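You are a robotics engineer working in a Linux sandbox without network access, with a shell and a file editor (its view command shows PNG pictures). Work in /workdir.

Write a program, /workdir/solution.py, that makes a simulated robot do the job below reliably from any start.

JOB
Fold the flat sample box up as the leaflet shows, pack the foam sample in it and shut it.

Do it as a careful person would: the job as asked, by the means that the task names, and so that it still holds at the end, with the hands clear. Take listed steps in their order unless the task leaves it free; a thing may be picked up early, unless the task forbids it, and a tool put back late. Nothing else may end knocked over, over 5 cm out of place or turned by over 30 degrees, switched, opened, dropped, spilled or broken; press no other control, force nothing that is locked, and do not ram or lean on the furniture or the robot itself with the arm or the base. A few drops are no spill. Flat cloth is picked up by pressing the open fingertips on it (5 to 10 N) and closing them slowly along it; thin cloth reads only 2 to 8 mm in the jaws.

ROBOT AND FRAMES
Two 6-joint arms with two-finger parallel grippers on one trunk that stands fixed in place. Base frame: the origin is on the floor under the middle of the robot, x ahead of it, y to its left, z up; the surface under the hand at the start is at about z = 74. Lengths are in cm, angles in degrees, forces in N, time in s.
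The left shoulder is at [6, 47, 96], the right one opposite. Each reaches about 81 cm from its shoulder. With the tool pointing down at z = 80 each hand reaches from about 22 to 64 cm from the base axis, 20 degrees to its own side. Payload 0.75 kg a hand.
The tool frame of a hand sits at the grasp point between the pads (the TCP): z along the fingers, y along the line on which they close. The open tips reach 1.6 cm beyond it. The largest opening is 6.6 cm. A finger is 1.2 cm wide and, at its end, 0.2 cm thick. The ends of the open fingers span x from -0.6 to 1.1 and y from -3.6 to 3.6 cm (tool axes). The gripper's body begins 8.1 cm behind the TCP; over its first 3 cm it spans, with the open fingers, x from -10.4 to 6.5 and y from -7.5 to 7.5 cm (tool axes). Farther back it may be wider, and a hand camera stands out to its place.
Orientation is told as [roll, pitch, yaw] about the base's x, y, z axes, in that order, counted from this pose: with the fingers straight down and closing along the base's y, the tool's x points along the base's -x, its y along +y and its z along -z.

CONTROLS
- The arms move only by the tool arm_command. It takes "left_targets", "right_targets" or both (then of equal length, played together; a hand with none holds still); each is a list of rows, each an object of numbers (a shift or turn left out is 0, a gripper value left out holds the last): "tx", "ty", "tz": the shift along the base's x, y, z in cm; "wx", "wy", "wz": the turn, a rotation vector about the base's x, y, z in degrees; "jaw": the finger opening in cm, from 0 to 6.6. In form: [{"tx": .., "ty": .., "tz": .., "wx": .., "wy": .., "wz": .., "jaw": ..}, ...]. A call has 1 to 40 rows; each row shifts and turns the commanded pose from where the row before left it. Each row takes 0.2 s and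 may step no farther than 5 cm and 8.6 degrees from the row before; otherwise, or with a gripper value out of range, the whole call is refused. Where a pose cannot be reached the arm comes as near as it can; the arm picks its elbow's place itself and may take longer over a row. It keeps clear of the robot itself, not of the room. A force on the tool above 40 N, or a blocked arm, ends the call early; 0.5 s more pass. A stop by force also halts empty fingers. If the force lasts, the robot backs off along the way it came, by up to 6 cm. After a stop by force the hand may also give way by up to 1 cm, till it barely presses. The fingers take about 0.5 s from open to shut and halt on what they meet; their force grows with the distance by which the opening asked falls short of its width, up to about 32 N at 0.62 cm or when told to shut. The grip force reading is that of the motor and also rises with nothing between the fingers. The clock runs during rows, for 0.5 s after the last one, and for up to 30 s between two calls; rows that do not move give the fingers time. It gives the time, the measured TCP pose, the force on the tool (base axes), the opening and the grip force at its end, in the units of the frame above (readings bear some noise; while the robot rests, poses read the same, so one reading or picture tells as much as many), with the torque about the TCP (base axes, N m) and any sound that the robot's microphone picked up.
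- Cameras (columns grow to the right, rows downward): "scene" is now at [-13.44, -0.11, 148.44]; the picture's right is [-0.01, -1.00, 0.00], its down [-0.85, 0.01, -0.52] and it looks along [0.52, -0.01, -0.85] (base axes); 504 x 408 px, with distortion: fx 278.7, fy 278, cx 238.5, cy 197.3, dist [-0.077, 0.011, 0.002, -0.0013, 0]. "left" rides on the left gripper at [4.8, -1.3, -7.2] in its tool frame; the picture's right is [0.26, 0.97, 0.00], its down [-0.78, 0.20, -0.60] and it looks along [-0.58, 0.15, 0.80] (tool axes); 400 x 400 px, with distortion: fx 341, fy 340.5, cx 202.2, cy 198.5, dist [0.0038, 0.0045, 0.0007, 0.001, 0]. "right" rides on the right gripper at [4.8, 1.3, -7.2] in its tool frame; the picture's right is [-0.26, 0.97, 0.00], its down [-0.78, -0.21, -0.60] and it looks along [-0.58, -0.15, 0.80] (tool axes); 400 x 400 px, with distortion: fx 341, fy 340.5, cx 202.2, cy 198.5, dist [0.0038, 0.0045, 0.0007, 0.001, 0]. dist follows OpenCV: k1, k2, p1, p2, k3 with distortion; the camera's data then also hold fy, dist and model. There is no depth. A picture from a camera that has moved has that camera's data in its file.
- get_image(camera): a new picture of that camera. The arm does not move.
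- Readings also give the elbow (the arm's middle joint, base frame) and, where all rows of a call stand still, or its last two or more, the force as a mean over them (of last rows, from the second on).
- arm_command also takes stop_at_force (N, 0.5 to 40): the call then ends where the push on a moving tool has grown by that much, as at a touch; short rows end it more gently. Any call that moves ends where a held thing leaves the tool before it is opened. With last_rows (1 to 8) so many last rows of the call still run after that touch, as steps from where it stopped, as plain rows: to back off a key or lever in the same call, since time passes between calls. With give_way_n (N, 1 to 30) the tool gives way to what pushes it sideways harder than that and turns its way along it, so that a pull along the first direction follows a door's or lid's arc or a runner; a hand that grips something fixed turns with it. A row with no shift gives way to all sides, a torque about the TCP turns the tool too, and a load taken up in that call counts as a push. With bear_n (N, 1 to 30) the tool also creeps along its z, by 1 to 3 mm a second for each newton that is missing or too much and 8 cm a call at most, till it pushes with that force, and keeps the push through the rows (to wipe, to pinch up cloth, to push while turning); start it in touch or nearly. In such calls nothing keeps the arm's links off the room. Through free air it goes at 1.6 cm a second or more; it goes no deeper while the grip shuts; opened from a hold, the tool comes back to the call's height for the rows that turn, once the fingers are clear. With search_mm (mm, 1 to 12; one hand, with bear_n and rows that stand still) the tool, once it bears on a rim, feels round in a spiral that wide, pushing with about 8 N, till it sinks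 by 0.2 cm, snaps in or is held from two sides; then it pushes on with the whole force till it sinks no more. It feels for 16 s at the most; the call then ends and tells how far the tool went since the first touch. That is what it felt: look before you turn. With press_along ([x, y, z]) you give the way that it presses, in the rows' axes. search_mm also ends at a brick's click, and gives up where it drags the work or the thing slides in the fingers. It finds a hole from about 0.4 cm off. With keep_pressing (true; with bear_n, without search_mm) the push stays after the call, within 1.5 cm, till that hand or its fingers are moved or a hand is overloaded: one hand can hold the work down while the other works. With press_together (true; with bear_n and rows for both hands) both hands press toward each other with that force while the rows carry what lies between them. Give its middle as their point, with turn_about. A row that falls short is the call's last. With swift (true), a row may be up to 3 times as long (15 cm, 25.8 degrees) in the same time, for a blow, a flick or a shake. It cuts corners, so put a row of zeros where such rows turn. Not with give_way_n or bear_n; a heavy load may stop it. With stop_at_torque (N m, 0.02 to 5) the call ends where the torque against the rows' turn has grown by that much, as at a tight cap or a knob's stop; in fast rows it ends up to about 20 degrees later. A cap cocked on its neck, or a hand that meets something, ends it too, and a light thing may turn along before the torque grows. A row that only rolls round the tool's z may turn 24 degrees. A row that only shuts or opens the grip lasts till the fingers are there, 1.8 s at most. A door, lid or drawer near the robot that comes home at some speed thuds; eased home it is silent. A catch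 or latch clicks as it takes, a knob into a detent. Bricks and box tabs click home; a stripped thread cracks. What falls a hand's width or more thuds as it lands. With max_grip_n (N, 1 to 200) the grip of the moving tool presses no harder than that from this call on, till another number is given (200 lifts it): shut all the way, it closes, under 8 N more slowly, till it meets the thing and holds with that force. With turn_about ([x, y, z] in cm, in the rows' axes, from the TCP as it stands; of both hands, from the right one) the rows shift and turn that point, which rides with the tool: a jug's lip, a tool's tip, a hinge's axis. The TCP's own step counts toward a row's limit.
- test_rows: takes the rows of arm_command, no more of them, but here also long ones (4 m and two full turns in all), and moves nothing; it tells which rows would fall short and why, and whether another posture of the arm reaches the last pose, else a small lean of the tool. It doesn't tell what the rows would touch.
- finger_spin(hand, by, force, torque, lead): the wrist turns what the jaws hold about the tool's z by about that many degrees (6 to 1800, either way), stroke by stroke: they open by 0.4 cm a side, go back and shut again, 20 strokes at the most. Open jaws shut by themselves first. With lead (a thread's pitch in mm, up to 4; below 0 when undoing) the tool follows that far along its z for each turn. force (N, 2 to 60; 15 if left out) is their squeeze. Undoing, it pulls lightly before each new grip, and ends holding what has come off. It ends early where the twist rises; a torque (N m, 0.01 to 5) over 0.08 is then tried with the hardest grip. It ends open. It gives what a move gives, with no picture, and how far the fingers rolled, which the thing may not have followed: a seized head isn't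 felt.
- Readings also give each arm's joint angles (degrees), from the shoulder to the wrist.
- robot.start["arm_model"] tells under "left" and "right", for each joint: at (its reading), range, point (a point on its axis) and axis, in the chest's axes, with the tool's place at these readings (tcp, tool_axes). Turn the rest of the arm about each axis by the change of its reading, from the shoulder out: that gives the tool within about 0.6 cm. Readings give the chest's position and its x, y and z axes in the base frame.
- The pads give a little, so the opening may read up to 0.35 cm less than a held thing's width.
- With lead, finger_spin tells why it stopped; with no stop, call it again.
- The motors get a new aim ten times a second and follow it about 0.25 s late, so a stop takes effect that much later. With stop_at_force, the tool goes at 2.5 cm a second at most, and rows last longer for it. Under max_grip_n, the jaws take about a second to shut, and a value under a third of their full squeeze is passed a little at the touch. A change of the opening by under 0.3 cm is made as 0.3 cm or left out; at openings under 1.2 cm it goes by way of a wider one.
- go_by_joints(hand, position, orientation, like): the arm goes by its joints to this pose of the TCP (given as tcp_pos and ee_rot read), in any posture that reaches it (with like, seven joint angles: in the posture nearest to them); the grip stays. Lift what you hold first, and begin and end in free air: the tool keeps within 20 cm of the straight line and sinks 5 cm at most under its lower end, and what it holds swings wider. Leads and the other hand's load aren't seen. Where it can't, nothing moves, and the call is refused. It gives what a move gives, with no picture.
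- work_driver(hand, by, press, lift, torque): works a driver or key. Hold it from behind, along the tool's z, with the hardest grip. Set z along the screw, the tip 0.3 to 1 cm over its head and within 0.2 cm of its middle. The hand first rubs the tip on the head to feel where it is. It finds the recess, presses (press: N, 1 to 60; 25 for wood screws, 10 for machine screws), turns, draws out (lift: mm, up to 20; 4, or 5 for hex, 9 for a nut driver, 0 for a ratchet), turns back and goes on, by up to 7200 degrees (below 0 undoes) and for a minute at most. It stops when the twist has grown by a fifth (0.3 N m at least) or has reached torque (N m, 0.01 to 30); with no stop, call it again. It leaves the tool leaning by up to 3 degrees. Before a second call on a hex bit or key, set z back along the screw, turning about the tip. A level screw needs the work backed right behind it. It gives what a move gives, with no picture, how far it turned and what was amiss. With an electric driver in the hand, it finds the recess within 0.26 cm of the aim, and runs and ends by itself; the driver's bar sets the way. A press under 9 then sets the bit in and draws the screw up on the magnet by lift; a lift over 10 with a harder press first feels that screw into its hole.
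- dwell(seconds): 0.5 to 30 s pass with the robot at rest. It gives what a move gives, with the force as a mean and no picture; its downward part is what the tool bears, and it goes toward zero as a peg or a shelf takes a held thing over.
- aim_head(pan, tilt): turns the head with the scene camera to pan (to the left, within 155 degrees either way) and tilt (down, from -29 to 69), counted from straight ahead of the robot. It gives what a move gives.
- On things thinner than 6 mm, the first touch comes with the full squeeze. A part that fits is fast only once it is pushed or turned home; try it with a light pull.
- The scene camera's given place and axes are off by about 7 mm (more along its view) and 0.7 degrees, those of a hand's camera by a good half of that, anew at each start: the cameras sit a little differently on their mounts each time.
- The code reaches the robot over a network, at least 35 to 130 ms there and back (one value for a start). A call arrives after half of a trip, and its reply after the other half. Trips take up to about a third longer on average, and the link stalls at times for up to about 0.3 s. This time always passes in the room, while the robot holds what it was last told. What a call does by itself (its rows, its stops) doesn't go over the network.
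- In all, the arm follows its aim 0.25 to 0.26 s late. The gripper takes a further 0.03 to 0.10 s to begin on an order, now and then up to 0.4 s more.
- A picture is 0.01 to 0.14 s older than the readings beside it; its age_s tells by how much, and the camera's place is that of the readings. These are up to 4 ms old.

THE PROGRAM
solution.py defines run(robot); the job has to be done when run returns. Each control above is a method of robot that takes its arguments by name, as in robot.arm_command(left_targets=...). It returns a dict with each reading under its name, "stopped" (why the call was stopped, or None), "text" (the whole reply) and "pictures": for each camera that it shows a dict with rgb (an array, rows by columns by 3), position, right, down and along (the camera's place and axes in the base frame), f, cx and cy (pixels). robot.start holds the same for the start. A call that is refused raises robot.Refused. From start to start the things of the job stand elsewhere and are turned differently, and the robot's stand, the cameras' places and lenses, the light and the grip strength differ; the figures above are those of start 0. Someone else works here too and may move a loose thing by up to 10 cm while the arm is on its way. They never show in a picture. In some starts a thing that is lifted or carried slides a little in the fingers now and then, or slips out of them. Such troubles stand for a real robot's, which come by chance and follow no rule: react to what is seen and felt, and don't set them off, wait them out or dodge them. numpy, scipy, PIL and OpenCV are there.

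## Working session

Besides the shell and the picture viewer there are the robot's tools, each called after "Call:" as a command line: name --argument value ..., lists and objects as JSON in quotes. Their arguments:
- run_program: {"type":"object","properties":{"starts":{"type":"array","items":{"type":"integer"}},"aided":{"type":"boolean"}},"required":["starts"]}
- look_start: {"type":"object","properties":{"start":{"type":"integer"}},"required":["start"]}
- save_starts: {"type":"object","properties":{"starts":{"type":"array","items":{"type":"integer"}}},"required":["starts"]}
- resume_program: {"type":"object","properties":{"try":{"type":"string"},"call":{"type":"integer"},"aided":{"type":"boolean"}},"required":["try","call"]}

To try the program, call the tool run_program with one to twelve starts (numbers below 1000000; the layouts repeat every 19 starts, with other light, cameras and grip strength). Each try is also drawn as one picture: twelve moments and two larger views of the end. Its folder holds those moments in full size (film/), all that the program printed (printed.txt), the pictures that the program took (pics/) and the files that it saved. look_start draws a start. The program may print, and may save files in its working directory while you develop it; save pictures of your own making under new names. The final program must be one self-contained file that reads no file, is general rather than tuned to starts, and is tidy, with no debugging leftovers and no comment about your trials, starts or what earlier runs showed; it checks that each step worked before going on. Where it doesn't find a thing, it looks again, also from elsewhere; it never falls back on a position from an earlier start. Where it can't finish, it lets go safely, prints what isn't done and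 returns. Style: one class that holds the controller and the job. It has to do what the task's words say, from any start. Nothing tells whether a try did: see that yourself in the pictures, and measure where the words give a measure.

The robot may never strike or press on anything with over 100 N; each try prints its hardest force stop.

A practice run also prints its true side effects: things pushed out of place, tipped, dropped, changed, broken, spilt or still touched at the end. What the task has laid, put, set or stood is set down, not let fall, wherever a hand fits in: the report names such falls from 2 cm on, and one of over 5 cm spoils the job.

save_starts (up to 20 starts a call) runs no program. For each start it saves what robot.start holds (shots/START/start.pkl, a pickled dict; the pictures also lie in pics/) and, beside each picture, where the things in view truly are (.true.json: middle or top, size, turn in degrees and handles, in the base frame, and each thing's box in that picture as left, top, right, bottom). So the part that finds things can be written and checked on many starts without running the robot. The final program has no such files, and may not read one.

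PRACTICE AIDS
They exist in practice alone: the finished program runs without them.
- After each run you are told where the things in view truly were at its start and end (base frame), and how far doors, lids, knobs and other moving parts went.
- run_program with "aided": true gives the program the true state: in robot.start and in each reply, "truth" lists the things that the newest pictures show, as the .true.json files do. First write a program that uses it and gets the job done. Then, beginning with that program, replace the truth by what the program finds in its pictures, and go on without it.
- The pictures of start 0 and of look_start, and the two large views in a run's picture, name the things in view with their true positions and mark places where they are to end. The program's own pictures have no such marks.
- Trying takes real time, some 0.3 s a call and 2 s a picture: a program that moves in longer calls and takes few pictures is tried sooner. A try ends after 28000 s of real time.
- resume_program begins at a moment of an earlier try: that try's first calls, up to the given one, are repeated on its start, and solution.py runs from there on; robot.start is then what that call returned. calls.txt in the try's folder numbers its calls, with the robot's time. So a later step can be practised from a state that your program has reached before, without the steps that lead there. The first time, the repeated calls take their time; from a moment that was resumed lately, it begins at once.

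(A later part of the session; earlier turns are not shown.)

```bash
cd /workdir; cat src/d_hand.py
```

```text
    # ------------------------------------------------------------------ ways: lists of (pose, jaw) in the box's frame

    def crease(self, name, along, folds=None):
        """A frame on this panel's crease: x leads on from its parent, z is the way it folds."""
        parent, at, way, _ = PANELS[name]
        at = (at[0], along) if way[0] else (along, at[1])
        T = pose((*at, CARD / 2), (0, 0, np.degrees(np.arctan2(way[1], way[0]))))
        return self.panel_poses(np.eye(4), {**self.fold, **(folds or {})})[parent] @ T

    @staticmethod
    def stance(at, point, across, jaw=OPEN, finger=0):
        """(pose, jaw) with the tool pointing this way and its jaws closing along across.

        With finger 0 the spot midway between the fingertips is at the given place; with 1 or -1
        the inner edge of the fingertip on that side of across.
        """
        y = unit(across)
        z = unit(point - y * (y @ point))
        T = np.eye(4)
        T[:3, :3] = np.transpose([np.cross(y, z), y, z])
        T[:3, 3] = np.asarray(at, float) - T[:3, :3] @ (TIP + [0, finger * jaw / 2, 0])
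        return T, jaw

    def chisel(self, u, z, tilt=5, lean=0, jaw=OPEN):
        """In a crease's frame: the outer finger's tip at (u, z), its face sloping outward by tilt."""
        point = (-sin(tilt) * cos(lean), -sin(lean), -cos(tilt) * cos(lean))
        return self.stance((u, 0, z + 0.48 * abs(sin(lean))), point, (cos(tilt), 0, -sin(tilt)), jaw, 1)

    def holding_way(self, h, at, height=CARD, lean=32, yaw=0):
        """Both fingertips come down on this spot, with the tool leaning to its own side."""
        point, turn = (0, -SIGN[h] * sin(lean), -cos(lean)), spin(2, yaw)
        jaw = 1.5 if height == CARD and len(self.standing_walls()) > 1 else OPEN
        return [self.stance((*at, height + 0.48 * sin(lean) + z), turn @ point, turn[:, 0], jaw) for z in (max(8 - height, 4), 1, 0)]

    def pinching_way(self, wall, along, heights=(8, 2.3), jaw=4, lean=0):
        """The jaws come down astride a standing wall."""
        if wall == 'front':
            return [self.stance((along, -8.8, z), (sin(lean), 0, -cos(lean)), (0, -1, 0), jaw) for z in heights]
        x = PANELS[wall][1][0] * (1 + 0.24 * cos(self.fold[wall]))
        return [self.stance((x, along, z), (0, sin(lean), -cos(lean)), (1, 0, 0), jaw) for z in heights]

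    def prying_way(self, name, along, bite=1.1, tilt=6, yaw=0):
        """A fingertip comes down beside a flat panel's edge, bears on it, takes it up in an arc and leaves it."""
        length, table = WIDTH[name], -CARD / 2
        spots = [(length + 0.8, z) for z in (7, 0.6, table)]
        spots += [((length - bite) * cos(a), table + length * sin(a)) for a in (0, 10, 20, 30, 40)]
        spots.append((length + 0.8, spots[-1][1]))
        T, jaw = self.chisel(0, 0, tilt)
        return within(self.crease(name, along), [(pose((u, 0, z), (0, 0, yaw)) @ T, jaw) for u, z in spots])

    def sweeping_way(self, h, name, along, angles):
        """The outer finger's face takes a side by its edge through these angles, then its tip pushes it over."""
        length, lean, way = WIDTH[name], 20 * SIGN[h] * PANELS[name][2][0], []
        for a in angles:
            if a <= 90:
                u, z = length * cos(a) - sin(5) - 0.3 * cos(a), max(length * sin(a) - 1.1, 0.1)
            else:
                u, z = (length - 1.1) * cos(a) + CARD / 2, (length - 1.1) * sin(a) - cos(a) * CARD / 2
            way.append(self.chisel(u, z, 5 * np.clip((130 - a) / 40, 0, 1), lean * np.clip((a - 30) / 60, 0, 1)))
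        return within(self.crease(name, along), way)

    def rolling_way(self, name, angles, jaw=0, depth=1.7, folds=None):
        """The jaws straddle the end of an ear or a wing and go round its crease with it."""
        parent, at, way, outline = PANELS[name]
        along = 29.3 if 'wing' in name else np.sign(at[0]) * 14.64
        inward = np.mean(outline, 0) - ((at[0], along) if way[0] else (along, at[1]))
        down = np.sign(way[0] * inward[1] - way[1] * inward[0])
        frame = self.crease(name, along, folds if 'wing' in name else {parent: 88})
        grip, _ = self.stance((3.5, down * depth, 0), (0, down, 0), (0, 0, 1))
        return [(frame @ pose(turn=(0, -a, 0)) @ grip, jaw) for a in angles]

    @staticmethod
    def inner_spot(front, inner, reach):
        """In the front crease's frame: a spot on the outer face of the inner wall, at these folds."""
        return (5.25 * heading(front) + 0.5 * heading(front + 0.3 * inner) + reach * heading(front + inner)
                + CARD / 2 * heading(front + inner - 90))[::2]

    def lifting_way(self):
        """A finger slips under the inner wall, which stands ajar, lifts the front wall by it and draws back."""
        spots = [(12, 5), (11.8, 0.65), (9.6, 0.65)]
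        spots += [self.inner_spot(*folds, 3.7) for folds in ((0, 18), (10, 28), (20, 36), (35, 44), (50, 50),
                                                             (65, 55), (80, 60), (50, 45))]
        return within(self.crease('front', PINCH), [self.chisel(*p, 50) for p in spots + [(12, 8)]])

    def tucking_way(self):
        """One finger backs the front wall while the other takes the inner wall over its top and down inside."""
        def stance(spot, tilt, jaw):
            return self.chisel(*(spot + jaw * heading(-tilt)[::2]), tilt, 0, jaw)

        way = [stance(self.inner_spot(front, inner, 4.6), 55, 6.4)
               for front, inner in ((35, 20), (43, 21), (62, 23), (80, 26), (87, 36), (89, 50), (88, 62))]
        for front, inner, reach, spare in ((85, 74, 4.5, 0), (83, 88, 4.4, 0), (81, 72, 4.4, 0.3), (82, 86, 4.1, 0.3),
                                           (83, 98, 3.9, 0.3), (84, 110, 3.8, 0.3), (86, 125, 3.8, 0.3),
                                           (87, 140, 3.6, 0.3), (88, 155, 3.5, 0.3)):
            spot = self.inner_spot(front, inner, reach)
            u, z = spot - 3.5 * heading(front)[::2] - (CARD / 2, 0)
            T, jaw = stance(spot, max(0, np.degrees(np.arctan2(z, -u))), np.hypot(u, max(z, 0)))
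            way.append((T, min(OPEN, jaw + spare)))
        return within(self.crease('front', PINCH), way) + self.pinching_way('front', PINCH, [2.4], 0.9)

    def latching_way(self, y=-8.5):
        """One fingertip of the left hand comes down on the top of the doubled wall, near its end."""
        point, across = np.array([sin(4), -sin(24), -cos(24)]), (cos(4), 0, sin(4))
        return [self.stance((-7.5, y, z), point, across, 3.5, 1) for z in (9, 6.6, 5.5)]

    def flap_way(self, states, jaw=0, reach=1.5):
        """The jaws on the lid's flap, for each of these folds of (back wall, lid, flap)."""
        return within(self.crease('back', 0), [
            self.stance(5.15 * heading(back) + 17.15 * heading(back + lid) + reach * heading(back + lid + flap),
                        -heading(back + lid + flap), heading(back + lid + flap - 90), jaw) for back, lid, flap in states])

    def raising_way(self):
        """A finger waits at the flap's end and goes under it; the jaws grip it, stand the back wall up and bend the lid."""
        way = within(self.crease('back', 0), [self.chisel(u, z, 50) for u, z in ((28, 5), (28, 0.65), (23.5, 0.65))])
        return way + self.flap_way([(5, 3, 32)], 3) + self.flap_way(
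            [(5, 3, 32), (30, 10, 10), (60, 10, 5), (80, 8, 2), (92, 3, 0), (60, 30, 0), (40, 55, 0), (27, 73, -5)])

    def pushing_way(self, states):
        """The fingertips on the lid's outer face, for each of these (back wall, lid, reach along it, gap to it)."""
        way = []
        for back, lid, reach, gap in states:
            spot = 5.15 * heading(back) + reach * heading(back + lid) + gap * heading(back + lid - 90)
            lean = np.interp(back + lid, (20, 40, 80, 120), (50, 55, 55, 45))
            way.append(self.stance(spot + 0.3 * heading(150 - lean), -heading(90 - lean), (0, 1, 0), 3))
        return within(self.crease('back', 0), way)

    def closing_way(self, back, lid):
        """The left hand catches the lid from beneath, stands it up and tilts it over the tray."""
        states = [(back, lid, 21, 0), (back, lid, 19.3, 3), (back, lid, 15.8, 1.8)]
        states += [s for s in ((35, 0, 15.5, 0), (50, 0, 15.3, 0), (70, 0, 13.8, 0), (80, 0, 8.8, 0), (90, 10, 8, 0),
                               (90, 30, 8, 0)) if s[0] + s[1] > back + lid + 5]
        return self.pushing_way(states + [(90, 45, 8, 0), (90, 58, 8, 0), (90, 64, 10, 0), (90, 67, 11, 0)])

    def nudging_way(self, spots):
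        """The right hand's fingertips at these (y, z) by the front wall, to push the flap in over it."""
        return [self.stance((0, y, z), (0, sin(45), -cos(45)), (1, 0, 0)) for y, z in spots]

    def foam_way(self, heights, jaw=OPEN, lean=0):
        """In the foam's frame: the jaws across its width."""
        return [self.stance((0, 0, z + 0.48 * abs(sin(lean))), (sin(lean), 0, -cos(lean)), (0, 1, 0), jaw) for z in heights]

    # ------------------------------------------------------------------ handling

    def placed(self, h, way, frame=None):
        """A way as one in the room, with the hand's fingers swapped if so chosen."""
        swap = pose((2 * TIP[0], 0, 0), (0, 0, 180)) if self.flip[h] else np.eye(4)
        return [((self.box if frame is None else frame) @ T @ swap, jaw) for T, jaw in way]

    def joints(self, h, way, frame=None):
        return self.ik(h, [T for T, _ in self.placed(h, way, frame)])

    def scope(self, h, way, frame=None, other=None):
        """How much room this way leaves to the joints and round the arm."""
        q = self.joints(h, way, frame)
        leeway = self.leeway(h, q) / 3
        return min(leeway, self.room(h, q, max(jaw for _, jaw in way), other)) if leeway > 0 else leeway

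    def merit(self, h, way, frame=None, then=(), other=None):
        """The scope of this way and then of the other hand's ways; the fingers' better order is chosen."""
        merits = []
        for self.flip[h] in (0, 1):
            merit = self.scope(h, way, frame, other)
            for theirs in then:
                if merit > max(merits, default=-np.inf):
                    merit = min(merit, self.merit(OTHER[h], theirs, frame, other=self.joints(h, way[-1:], frame)[0]))
            merits.append(merit)
        self.flip[h] = int(np.argmax(merits))
        return max(merits)

    def approach(self, h, way, frame=None, then=()):
        """Travels to the start of a way."""
        if self.merit(h, way, frame, then) < 0:
            raise Stuck(f'the {h} hand has no room')
        self.travel(h, self.joints(h, way[:1], frame)[0], way[0][1])

    def go(self, h, way, step=1.5, frame=None, **options):
        self.move(h, self.placed(h, way, frame), step, **options)

    def look(self, free=None, hand=None):
        """Looks where the box is and how the free folds (name: range) stand."""
        for _ in range(2):
            views = [self.snap(camera) for camera in ('scene', hand) if camera]
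            good, bad = self.track(views, free or {})
            if good > 60 and bad < 0.35 * good:
                return views[0]
        raise Stuck('the box does not look as it should')

    def check_place(self):
        """Looks again, with a hand about to touch the box, whether it still lies where it did."""
        before = place_of(self.box)
        self.look()
        if np.abs((place_of(self.box) - before) / (2, 2, 6)).max() > 1:
            raise Stuck('the box has moved')

    def hold(self, h, way, then=(), push=1.4):
        """Holds the box down along a holding way."""
        self.approach(h, way, then=then)
        self.check_place()
        self.go(h, way[:2], 2.5)
        self.settle(h)
        self.pressing[h] = 0
        self.go(h, way[2:3], 0.6)
        self.pressing[h] = push
        self.play(h, [(self.goal[h], self.jaw[h])])

    def pinch(self, h, way, then=()):
        """Takes hold of a wall along a pinching way."""
        self.approach(h, way, then=then)
        self.check_place()
        self.go(h, way[:2])
        self.settle(h)
        self.go(h, [(way[1][0], 0)])

    def lift_off(self, h, by=7):
        """Lets go and draws the hand straight up."""
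        self.pressing.pop(h, None)
        T, jaw = self.fk(h, self.goal[h]), max(self.jaw[h], 3)
        self.move(h, [(T, jaw), (pose((0, 0, by)) @ T, jaw)], 2.5, max_grip_n=200)

    def go_home(self, *hands):
        for h in hands or HANDS:
            if np.abs(self.goal[h] - self.home(h)).max() > 5:
                self.travel(h, self.home(h))

    def pry(self, h, name, along, enough):
        """Lifts a panel that lies on the table by pressing a fingertip on its edge, until it stays ajar."""
        edge = self.box @ self.crease(name, along)
        # A finger that pushes away from its shoulder digs in by itself.
        outward = -edge[:2, 0] @ unit(edge[:2, 3] - self.links[h][0][:2])
        grips = zip(*map(itertools.cycle, ((0, 0.3, -0.2), (6, 5, 8, 6, 9), (22, -22, 0, -22), (0, 1, -1, 0.5, -0.5, 0, 1))))
        for extra, tilt, yaw, aside in itertools.islice(grips, 20):
            if self.fold[name] >= enough:
                return
            bite = 1.1 - 0.25 * outward + extra
            ways = (self.prying_way(name, along + aside, bite, tilt, y) for y in (yaw, -yaw, 0))
            way = next((way for way in ways if self.scope(h, way[1:]) > 1.5), self.prying_way(name, along, bite))
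            self.go(h, way[1:2])
            self.settle(h)
            self.pressing[h] = 0.27 - 0.17 * outward
            try:
                self.go(h, way[2:4], 0.5)
                self.pressing[h] = 0
                way = within(pose((0, 0, -self.miss(h)[2] - 0.15)), way)
                self.go(h, way[3:4])
                del self.pressing[h]
                self.go(h, way[4:-1], 0.5)
            except Stuck:
                self.pressing.pop(h, None)
            self.go(h, way[-1:])
            self.fold[name] = 8
            self.look({name: (0, 40)}, h)
        raise Stuck(f'the {name} wall does not come up')

    def roll(self, h, name, over, seconds):
        """Bends an ear or a wing over so far that it springs back to stand square."""
        start = self.fold[name]
        clear = self.rolling_way(name, [start], 3.5, -7 if 'wing' in name else -3)
        self.approach(h, clear + self.rolling_way(name, np.linspace(start, over, 8)))
        self.go(h, self.rolling_way(name, [start], 3.5))
        self.settle(h)
        self.go(h, self.rolling_way(name, [start]))
        self.go(h, self.rolling_way(name, np.linspace(start, over, 16)))
        self.dwell(seconds)
        self.fold[name] = 0.55 * over
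        self.go(h, self.rolling_way(name, np.linspace(over, 90, 7)) + self.rolling_way(name, [90], 2.7)
                + self.rolling_way(name, [90], 2.7, -7 if 'wing' in name else -3))

    # ------------------------------------------------------------------ making room

    def shape(self):
        return self.edge_points(np.eye(4), self.fold)[0][::3]

    def rate(self, place, tasks, shape):
        """How much room the box's shape and these tasks (hand, way, the other hand's ways) have at this place."""
        box = level(place)
        points = carry(box, shape)
        raised = points[:, 2] > TABLE + 4
        bearing = rectangle(15, 17) if min(self.fold[name] for name in EARS) > 70 else rectangle(8, 8)
        worst = min(self.leaflet_gap(points).min() + 1, (points[raised, 0] - PLATFORM[0]).min(initial=99) + 1,
                    self.on_table(carry(box, np.c_[bearing, [0] * 4])).min() + 1, AMPLE)
        for h, way, then in tasks:
            worst = min(worst, self.merit(h, way, box, then, other=False))
        return worst

    def best_place(self, tasks, seeds, turning=True):
        """The place near one of these seeds that suits the tasks best, and its rating."""
        here, shape = place_of(self.box), self.shape()
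        free = 3 if turning else 2

        def score(x):
            place = np.r_[x, here[free:]]
            return self.rate(place, tasks, shape) - 0.015 * np.linalg.norm((place - BENCH) * YARDSTICK)

        seed = max((np.array(seed, float)[:free] for seed in seeds), key=score)
        value, x = climb(score, seed, (2.5, 5, 8)[:free], 3)
        return np.r_[x, here[free:]], value

    def arrange(self, options):
        """Brings the box where one of these options (key: tasks) has room, clears the foam away and gives its key."""
        for _ in range(7):
            here, shape = place_of(self.box), self.shape()
            ratings = {key: self.rate(here, tasks, shape) for key, tasks in options.items()}
            key, place = max(ratings, key=ratings.get), here
            if ratings[key] < ENOUGH:
                turning = bool(self.standing_walls())
                seeds = [here, *itertools.product((30, 35, 40), (-2, 8), (0, 15, 35) if turning else here[2:])]
                starts = {k: max((self.rate(seed, tasks, shape), i) for i, seed in enumerate(seeds))
                          for k, tasks in options.items()}
                found = {k: self.best_place(options[k], [seeds[starts[k][1]]], turning)
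                         for k in sorted(starts, key=starts.get)[-3:]}
                best = max(found, key=lambda k: found[k][1])
                if found[best][1] > ratings[key] + 0.4:
                    key, place = best, found[best][0]
            if self.foam_in_way(place, options[key]):
                self.park_foam(np.r_[self.zone(place, options[key]), self.later_zone()])
            elif place is not here:
                self.drag(place)
            elif ratings[key] > 0.3:
                return key
            else:
                break
        raise Stuck('there is no room to work')

    def standing_walls(self):
        return [wall for wall in ('far side', 'near side', 'front') if self.fold[wall] > 72]

    def drag(self, place):
        """Slides the box to or toward this place: by a wall that stands or, without turning it, by pressing on it."""
        here, back = place_of(self.box), inverse(self.box)
        grips = [(h, self.pinching_way(wall, along, lean=lean), True)
                 for h, wall, along, lean in itertools.product(HANDS, self.standing_walls(), (0, 5, -5), (0, 20, -20))]
        grips += [(h, self.holding_way(h, (0, y * SIGN[h]), CARD, lean, yaw), False)
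                  for h, y, lean, yaw in itertools.product(HANDS, (0, 4), (30, 12), (0, -35, 35))]
        choices = []
        for slide, turn in ((1, 1), (0.6, 1), (0.3, 1), (0, 1), (0.6, 0.6), (0.3, 0.3), (1, 0), (0.6, 0), (0.3, 0)):
            step = (place - here) * (slide, slide, turn)
            gain = 1 - np.linalg.norm(here + step - place) / np.linalg.norm(here - place)
            stations = [back @ level(here + f * step) for f in (0.25, 0.5, 0.75, 1)]
            room = min(self.rate(here + f * step, [], self.shape()) + 1 for f in (0.5, 1))
            for h, way, pinched in grips:
                if gain > 0.02 and pinched == (turn > 0) and gain + 2.2 > max(choices, default=[0])[0]:
                    way = way + [(B @ way[-1][0], 0 if pinched else way[-1][1]) for B in stations] + within(stations[-1], way[:1])
                    choices.append((min(self.merit(h, way), room, 2.2) + gain, -len(choices), h, way, pinched, stations[-1]))
        if not choices:
            raise Stuck('the box cannot be moved')
        _, _, h, way, pinched, shift = max(choices)
        (self.pinch if pinched else self.hold)(h, way)
        self.go(h, way[-5:-1], 1)
        self.move(h, [(pose(self.miss(h) * (1, 1, 0)) @ self.fk(h, self.goal[h]), self.jaw[h])])
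        self.box = self.box @ shift
        self.lift_off(h)
        self.go_home()
        self.take_stock()

    def zone(self, place, tasks):
        """Discs (x, y, radius) that the box sweeps on its way to this place and the hands in these tasks."""
        here, shape = place_of(self.box), self.shape()
        discs = [np.c_[carry(level(here + f * (place - here)), shape)[:, :2], np.zeros(len(shape))]
                 for f in np.linspace(0, 1, 7)]
        for h, way, then in tasks:
            for hand, each in [(h, way)] + [(OTHER[h], theirs) for theirs in then]:
                self.merit(hand, each, level(place), other=False)
                centres, radii = self.balls(hand, self.joints(hand, each, level(place)), OPEN)
                radii = np.broadcast_to(radii, centres.shape[:2])
                low = centres[..., 2] - radii < TABLE + FOAM[2] + 1
                discs.append(np.c_[centres[low][:, :2], radii[low]])
        return np.concatenate(discs)

    @staticmethod
    def foam_gap(foam, discs):
        local = (discs[:, :2] - foam[:2, 3]) @ foam[:2, :2]
        return (np.linalg.norm(np.maximum(np.abs(local) - np.divide(FOAM[:2], 2), 0), axis=1) - discs[:, 2]).min()

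    def foam_in_way(self, place, tasks):
        return self.foam is not None and not self.packed and self.foam_gap(self.foam, self.zone(place, tasks)) < 1

    def later_zone(self):
        """The zone that the front wall will take up where it is best folded."""
        tasks = self.front_tasks()
        return self.zone(self.best_place(tasks, [BENCH, BENCH + (3, 0, 15)])[0], tasks)

    def park_foam(self, zone):
        """Sets the foam down, within easy reach if it can, where it is out of this zone."""
        corners, spots = np.c_[rectangle(FOAM[0], FOAM[1] + 3), [0] * 4], []
        for place in itertools.product(range(26, 66, 3), range(-50, 20, 3), range(0, 360, 45)):
            foam = level(place)
            room = min(self.on_table(carry(foam, corners)).min() + 2, self.leaflet_gap(carry(foam, corners)).min())
            if room > 2:
                spots.append((min(room, self.foam_gap(foam, zone), 7) - 0.02 * np.linalg.norm(foam[:3] - self.foam[:3]), place))
        targets = [level(place) for room, place in sorted(spots, reverse=True) if room > 0.5]
        handy = (T for T in targets if self.merit('right', self.foam_way((8, 0.6)), T) > 3)
        self.carry_foam(itertools.chain(handy, targets), 0, (0, 20, -20, 35, -35))

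    def carry_foam(self, targets, floor, leans=(0,)):
        """Picks the foam up and sets it down, at this height, at the first of these poses that a hand can reach."""
        grips = [(h, lean) for lean in leans for h in HANDS[::-1] if self.merit(h, self.foam_way((8, 0.6), lean=lean), self.foam) > 2]
        for target, (h, lean) in ((target, grip) for target in targets for grip in grips):
            down = self.foam_way((8, 0.6), lean=lean)
            if self.merit(h, down + within(inverse(self.foam) @ target, down), self.foam) > 2:
                break
        else:
            raise Stuck('no hand can carry the foam')

        def reach(frame, height, jaw, step=1.5, **options):
            self.go(h, self.foam_way([height], jaw, lean), step, frame, **options)

        self.travel(h, self.joints(h, down[:1], self.foam)[0], OPEN)
        seen = self.fit_foam(self.snap(h), self.foam) if self.foam_stayed() else None
        if seen is None:
            raise Stuck('the foam is not where it was')
        self.foam = start = seen @ pose(turn=(0, 0, 180 * ((inverse(self.foam) @ seen)[0, 0] < 0)))
        reach(start, 4.2, OPEN)
        self.settle(h)
        reach(start, 0.6, OPEN, 1)
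        reach(start, 0.6, 0, max_grip_n=4)
        self.dwell(2.5)
        if self.reading[f'{h}_opening'] < 2.5:
            raise Stuck('the jaws missed the foam')
        self.foam = None
        self.carrying.add(h)
        height = 0.6 + self.clearance(start, target)
        reach(start, height, 0)
        if self.reading[f'{h}_opening'] < 2.5:
            raise Stuck('the foam has slipped from the jaws')
        change = self.joints(h, down[1:], target)[0] - self.goal[h]
        turn = SIGN[h] * (change[5] - change[0])
        turn += (place_of(inverse(start) @ target)[2] - turn + 180) % 360 - 180
        self.go(h, [step for f in np.linspace(0, 1, 7) for step in within(
            level(place_of(start) + f * np.r_[(target - start)[:2, 3], turn]), self.foam_way([height], 0, lean))], 2.5, np.eye(4))
        reach(target, 0.6 + floor, 0)
        self.settle(h)
        self.carrying.clear()
        reach(target, 0.6 + floor, OPEN, max_grip_n=200)
        reach(target, 9, OPEN)
        self.foam = target
        self.go_home()
        self.take_stock()

    def clearance(self, start, target):
        """How high the foam has to be lifted to pass over the box between these poses."""
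        points = self.edge_points(self.box, self.fold)[0]
        path = np.linspace(start[:2, 3], target[:2, 3], 20)
        near = np.linalg.norm(points[:, None, :2] - path, axis=-1).min(1) < 8
        return points[near, 2].max(initial=TABLE) - TABLE + 1.5

    def foam_stayed(self):
        """Looks whether the foam is still there; a hand that hides it leaves the answer to its own camera."""
        seen = self.find_foam(self.snap('scene'))
        return seen is None or np.linalg.norm((seen - self.foam)[:3, 3]) < 2
```

```bash
cd /workdir; cat src/e_job.py; cat src/z_run.py
```

```text
    # ------------------------------------------------------------------ the job

    def search(self, find):
        """Gives what a finder makes of the scene view, with the head turned elsewhere if need be."""
        for pan, tilt in ((0, 56), (0, 56), (-25, 56), (25, 56), (0, 42)):
            self.aim_head(pan, tilt)
            found = find(self.snap('scene'))
            if found is not None:
                break
        self.aim_head(0, 56)
        return found

    def aim_head(self, pan, tilt):
        if self.head != (pan, tilt):
            self.head = pan, tilt
            self.note(self.robot.aim_head(pan=pan, tilt=tilt))

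    def take_stock(self, free=None):
        """Looks, with the hands out of the way, at the box and the foam."""
        view = self.look(free)
        self.foam = self.find_foam(view)
        if self.foam is None and not self.packed:
            self.foam = self.search(self.find_foam)

    def get_ready(self):
        """Finds everything and learns, from the flat card, how the hands and cameras truly stand."""
        for h in HANDS:
            self.play(h, [(p, OPEN) for p in self.sweep([self.goal[h], self.home(h)])])
        self.box = None
        self.box = self.search(self.find_box)
        if self.box is None:
            raise Stuck('the flat box is not to be seen')
        view, place = self.snap('scene'), 1 + max((s[1] for s in self.sightings), default=0)
        if not self.add_sighting(view, place):
            raise Stuck('the flat box is not seen well')
        self.calibrate()
        for h in HANDS:
            if sum(s[0]['name'] == h for s in self.sightings) >= 5:
                continue
            self.table, self.leaflet = self.find_table(view)
            self.take_stock()
            known = len(self.sightings)
            self.survey(h, place, 7)
            self.go_home()
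            self.refine([view], {}, 0.7, [])
            before = place_of(self.box)
            self.look()
            if np.abs((place_of(self.box) - before) / (0.4, 0.4, 1.5)).max() > 1:
                del self.sightings[known:]
                raise Stuck('the box has moved')
            if len(self.sightings) < known + 3:
                raise Stuck(f'the {h} hand does not see the box well')
        self.table, self.leaflet = self.find_table(view)

    def raise_sides(self):
        for _ in range(6):
            self.take_stock({name: (0, 110) for name in SIDES})
            left = [name for name in SIDES if self.fold[name] < 78]
            if not left:
                return
            options = {}
            for name, h, along, spot in itertools.product(left, HANDS, (4.5, 0), (5, 12)):
                way = self.prying_way(name, SIGN[h] * along)[::2] + self.sweeping_way(h, name, SIGN[h] * along, (60, 90, 125, 160))
                options[name, h, SIGN[h] * along, spot] = [(OTHER[h], self.holding_way(OTHER[h], (0, -SIGN[h] * spot)), [way])]
            key = self.arrange(options)
            self.hold(*options[key][0], push=2.2)
            self.raise_side(*key[:3], options[key][0][2][0])
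            self.lift_off(OTHER[key[1]])
            self.go_home(key[1], OTHER[key[1]])
        raise Stuck('the sides do not stay up')

    def raise_side(self, name, h, along, whole_way):
        self.approach(h, whole_way)
        self.look()
        self.pry(h, name, along, 8)
        start, length = self.fold[name], WIDTH[name]
        frame = self.crease(name, along)
        self.go(h, within(frame, [self.chisel(length + 0.8, max(0.1, length * sin(start) - 1.1))]))
        self.go(h, self.sweeping_way(h, name, along, [*np.linspace(start, 90, 6), 110, 130, 145, 160]), 0.8)
        self.dwell(4)
        self.fold[name] = 86
        back = self.sweeping_way(h, name, along, (145, 130, 110, 80, 60))
        self.go(h, back + [(pose((0, 0, 4.5)) @ back[-1][0], OPEN)])
        self.look({name: (0, 110)})
        if self.fold[name] < 40:
            raise Stuck(f'the {name} slipped from the finger')

    def ear_task(self, name, spot):
        holder = 'right' if 'back' in name else 'left'
        way = self.rolling_way(name, [0], 3.5, -3) + self.rolling_way(name, range(0, 161, 32))
        return holder, self.holding_way(holder, (0, SIGN[holder] * spot)), [way]

    def fold_ears(self):
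        free = {name: (-10, 110) for name in EARS}
        for _ in range(8):
            self.take_stock(free)
            left = [name for name in EARS if self.fold[name] < 70]
            if not left:
                return
            options = {(name, spot): [self.ear_task(name, spot)] for name in left for spot in (3, 0)}
            name, spot = self.arrange(options)
            holder, hold, _ = self.ear_task(name, spot)
            pair = [name]
            for twin in left:
                tasks = options[twin, spot]
                if twin != name and tasks[0][0] == holder and not self.foam_in_way(place_of(self.box), tasks):
                    if self.merit(holder, hold, then=tasks[0][2] + options[name, spot][0][2], other=False) > 1.5:
                        pair.append(twin)
            self.hold(holder, hold, [options[name, spot][0][2][0] for name in pair])
            for name in pair:
                self.look()
                self.roll(OTHER[holder], name, 158, 2)
            self.go_home(OTHER[holder])
            self.lift_off(holder)
            self.go_home()
        raise Stuck('the ears do not stay in')

    def front_tasks(self):
        tuck = self.tucking_way()
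        return [('left', self.holding_way('left', (0, 2)), [self.prying_way('inner', 0)[::2], self.lifting_way()[::2] + tuck[::2]]),
                ('right', tuck[::4], [self.latching_way()])]

    def fold_front(self):
        free = {'front': (0, 100), 'inner': (0, 130)}
        self.take_stock(free)
        if self.fold['front'] > 75:
            return
        tasks = self.front_tasks()
        self.arrange({'front': tasks})
        self.hold(*tasks[0], push=2.2)
        if self.fold['front'] < 25:
            if self.fold['inner'] < 12:
                self.approach('right', self.prying_way('inner', 0))
                self.look()
                self.pry('right', 'inner', 0, 12)
                self.go('right', self.prying_way('inner', 0)[:1])
            way = self.lifting_way()
            self.approach('right', way + self.tucking_way(), then=[self.latching_way()])
            self.go('right', way[1:2])
            self.settle('right')
            self.go('right', way[2:], 0.7)
            self.fold.update(front=43, inner=20)
            self.look(free)
            if self.fold['front'] < 25:
                raise Stuck('the front wall did not come up')
        else:
            self.approach('right', self.lifting_way()[-1:] + self.tucking_way(), then=[self.latching_way()])
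        self.tuck_inner_wall()
        self.latch()
        self.go_home()
        self.look({'front': (30, 100), 'inner': (60, 100)})
        if self.fold['front'] < 75:
            self.fold.update(top=12, inner=70)
            raise Stuck('the tabs did not click home')
        self.fold.update(front=90, top=90, inner=90)

    def tuck_inner_wall(self):
        way = self.tucking_way()
        self.go('right', way[:1])
        self.go('right', way[1:9], 0.7)
        self.fold.update(front=51, top=8, inner=70)
        self.pressing['right'] = 0
        for step in way[9:]:
            self.go('right', [step], 0.7, max_grip_n=7)
        self.go('right', [(way[-1][0], 0)], max_grip_n=12)
        self.lift_off('left')
        if self.reading['right_opening'] > 1.2:
            self.dwell(1.5)
        if not 0.3 < self.reading['right_opening'] < 1.2:
            raise Stuck('the inner wall did not go down')

    def latch(self):
        """The left hand presses on the wall's top while the right hand's jaws draw the inner wall down into its slots."""
        held, self.clicks = self.box, 0
        self.fold.update(front=90, top=55, inner=125)
        self.look()
        way = self.latching_way()
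        self.approach('left', way)
        self.go('left', way[1:2])
        self.settle('left')
        for self.pressing['left'] in (0.5, 2.5, 4):
            self.go('left', way[2:], 0.5)
        for z in (1.9, 1.3, 0.7, 0.1, -0.5):
            if self.clicks < 2:
                self.go('right', self.pinching_way('front', PINCH, [z], 0), 0.3, held)
        self.fold.update(top=90, inner=90)
        self.lift_off('left')
        self.go('right', self.pinching_way('front', PINCH, [1.6], 3), max_grip_n=200)
        self.lift_off('right')

    def lid_tasks(self):
        folds = {'back': 35, 'lid': 32}
        ways = [self.rolling_way(name, [0], 3.5, -7, folds) + self.rolling_way(name, range(0, 171, 34), folds=folds)
                for name in WINGS]
        ways.append(self.flap_way([(35, 32, 0)], 4, 7) + self.flap_way([(20, 2, a) for a in (0, 60, 124)], 0, 2.2))
        if self.fold['back'] < 12:
            ways.append(self.raising_way())
        return [('right', self.pinching_way('front', 0), ways)]

    def prepare_lid(self):
        """Bends the back wall up, then the lid's wings and its flap in."""
        free = {'back': (0, 70), 'lid': (-15, 60), 'flap': (-30, 100), **{name: (0, 110) for name in WINGS}}
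        self.take_stock(free)
        tasks = self.lid_tasks()
        self.arrange({'lid': tasks})
        self.pinch(*tasks[0])
        if self.fold['back'] + self.fold['lid'] < 12:
            self.raise_back()
            self.look(free)
            if self.fold['back'] + self.fold['lid'] < 12:
                raise Stuck('the back wall did not come up')
        for name in WINGS:
            for over in (168, 172, 175):
                if self.fold[name] + 2.5 * np.sign(PANELS[name][1][0]) < 86:
                    self.roll('left', name, over, 4)
                    self.look(free)
            if self.fold[name] < 78:
                raise Stuck(f'the {name} does not stand')
        if self.fold['flap'] < 52:
            self.bend_flap()
            self.look(free)
        self.go_home('left')
        self.lift_off('right')
        self.go_home()
        if self.fold['flap'] < 52:
            raise Stuck('the flap is not bent in')

    def raise_back(self):
        """The right hand tips the tray, so that the left can get under the flap and take the lid up by it."""
        way, grip = self.raising_way(), self.pinching_way('front', 0, [2.3], 0)
        self.approach('left', way)
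        self.go('left', way[1:2])
        self.settle('left')
        self.go('right', within(pose((0, -9.1, 0), (15, 0, 0)) @ pose((0, 9.1, 0)), grip))
        self.go('left', way[2:3])
        self.go('right', grip)
        self.go('left', way[3:4])
        self.go('left', way[4:5])
        self.go('left', way[5:-3])
        self.dwell(2)
        self.go('left', way[-3:])
        self.dwell(3)
        self.fold.update(back=35, lid=33, flap=0)
        rest = [(36, 36, 0)]
        self.go('left', self.flap_way(rest) + self.flap_way(rest, 4) + self.flap_way(rest, 4, 7))

    def bend_flap(self):
        """The left hand draws the lid down by its flap, which it can then roll over."""
        back, lid, flap = (self.fold[name] for name in ('back', 'lid', 'flap'))
        start = [(back, lid, flap)]
        turn = [((back + 20) / 2, (lid + 2) / 2, flap)] + [(20, 2, a) for a in (10, 40, 70, 100, 124) if a > flap]
        self.approach('left', self.flap_way(start, 4, 7) + self.flap_way(start + turn, 0, 2.2))
        self.go('left', self.flap_way(start, 4, 2.2))
        self.settle('left')
        self.go('left', self.flap_way(start, 0, 2.2))
        self.go('left', self.flap_way(turn, 0, 2.2))
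        self.dwell(2)
        self.fold.update(back=24, lid=12, flap=67)
        end = [(24, 12, 70)]
        self.go('left', self.flap_way([(22, 6, 100)] + end, 0, 2.2) + self.flap_way(end, 3, 2.2) + self.flap_way(end, 3, 7))

    def foam_is_in(self):
        """Whether the foam lies on the floor, clear of where the wings and the flap come down."""
        corners = np.c_[rectangle(*FOAM[:2]), [0] * 4]
        return self.foam is not None and (np.abs(carry(inverse(self.box) @ self.foam, corners))[:, :2] < (8.3, 6)).all()

    def pack_foam(self):
        self.take_stock({'back': (0, 70), 'lid': (-15, 60)})
        if self.foam is None:
            raise Stuck('the foam is not to be seen')
        if not self.foam_is_in():
            down = self.foam_way((8, 0.6))
            if self.merit('right', down, self.foam) < 2.2:
                self.park_foam(self.zone(place_of(self.box), []))
            self.arrange({'foam': [('right', down, [])]})
            self.carry_foam([self.box @ pose((0, 0.3, 0), (0, 0, yaw)) for yaw in (0, 180, 90, 270)], CARD)
        if not self.foam_is_in():
            raise Stuck('the foam does not lie in the box')
        self.packed = True

    def shut_lid(self):
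        free = {'back': (0, 100), 'lid': (-15, 100)}
        self.look(free)
        self.foam = None
        if self.is_shut():
            return
        press = self.holding_way('right', (0, -8.3), 5.26, 45)
        way = self.closing_way(self.fold['back'], self.fold['lid'])
        nudge = self.nudging_way([(-9, 7), (-12, 8.5), (-7.4, 8.5), (-7.5, 7), (-12, 7)])
        home = self.pushing_way([(90, 74, 11, 0), (90, 79, 11, 0), (90, 84, 12, 0), (90, 91, 12, 0)])
        self.arrange({'shut': [('right', press + nudge[:3], [way + home])]})
        self.hold('right', press + nudge[:3], [way + home])
        self.approach('left', way + home)
        self.go('left', way[1:-4])
        self.go('left', way[-4:-2], 1)
        self.fold.update(back=90, lid=57)
        self.look(free)
        if self.fold['back'] < 80 or self.fold['lid'] < 47:
            raise Stuck('the wings do not go in')
        self.go('left', way[-2:], 1)
        del self.pressing['right']
        self.go('right', nudge[:2])
        self.go('right', nudge[2:3], 0.7)
        self.go('left', home[:1], 1)
        self.go('right', nudge[3:4], 0.7)
        self.go('left', home[1:2], 1)
        self.go('right', nudge[4:], 0.7)
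        self.go('left', home[2:], 1)
        self.fold.update(back=90, lid=90, flap=90)
        self.lift_off('left')
        self.lift_off('right', 4)
        self.go_home()
        self.look(free)
        if not self.is_shut():
            raise Stuck('the lid does not stay shut')

    def is_shut(self):
        return self.fold['back'] > 80 and self.fold['back'] + self.fold['lid'] > 174

    def let_go(self):
        """Opens both hands and draws them back, each first along its own fingers."""
        self.carrying.clear()
        for h in sorted(HANDS, key=lambda h: h in self.pressing):
            self.pressing.pop(h, None)
            for rise in (0, 3):
                try:
                    T, jaw = self.tool(h), min(OPEN, max(self.reading[f'{h}_opening'] + 1.5, 3))
                    if T[2, 3] < TABLE + 25:
                        self.move(h, [(T, jaw), (pose((0, 0, 1.5 + rise)) @ T @ pose((0, 0, rise - 6)), jaw)], max_grip_n=200)
                    self.go_home(h)
                    break
                except Stuck:
                    continue

    def run(self):
        steps = [('finding the things', self.get_ready), ('raising the sides', self.raise_sides),
                 ('folding the ears in', self.fold_ears), ('folding the front wall', self.fold_front),
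                 ('bending the back wall, wings and flap', self.prepare_lid), ('packing the foam', self.pack_foam),
                 ('shutting the lid', self.shut_lid)]
        for i, (name, step) in enumerate(steps):
            for _ in range(5):
                try:
                    step()
                    break
                except Stuck as trouble:
                    print(f'While {name}: {trouble}.')
                    self.let_go()
            else:
                print('Not done: ' + ', '.join(name for name, _ in steps[i:]) + '.')
                return
        print('The box is folded, packed and shut.')


def run(robot):
    BoxPacker(robot).run()
```

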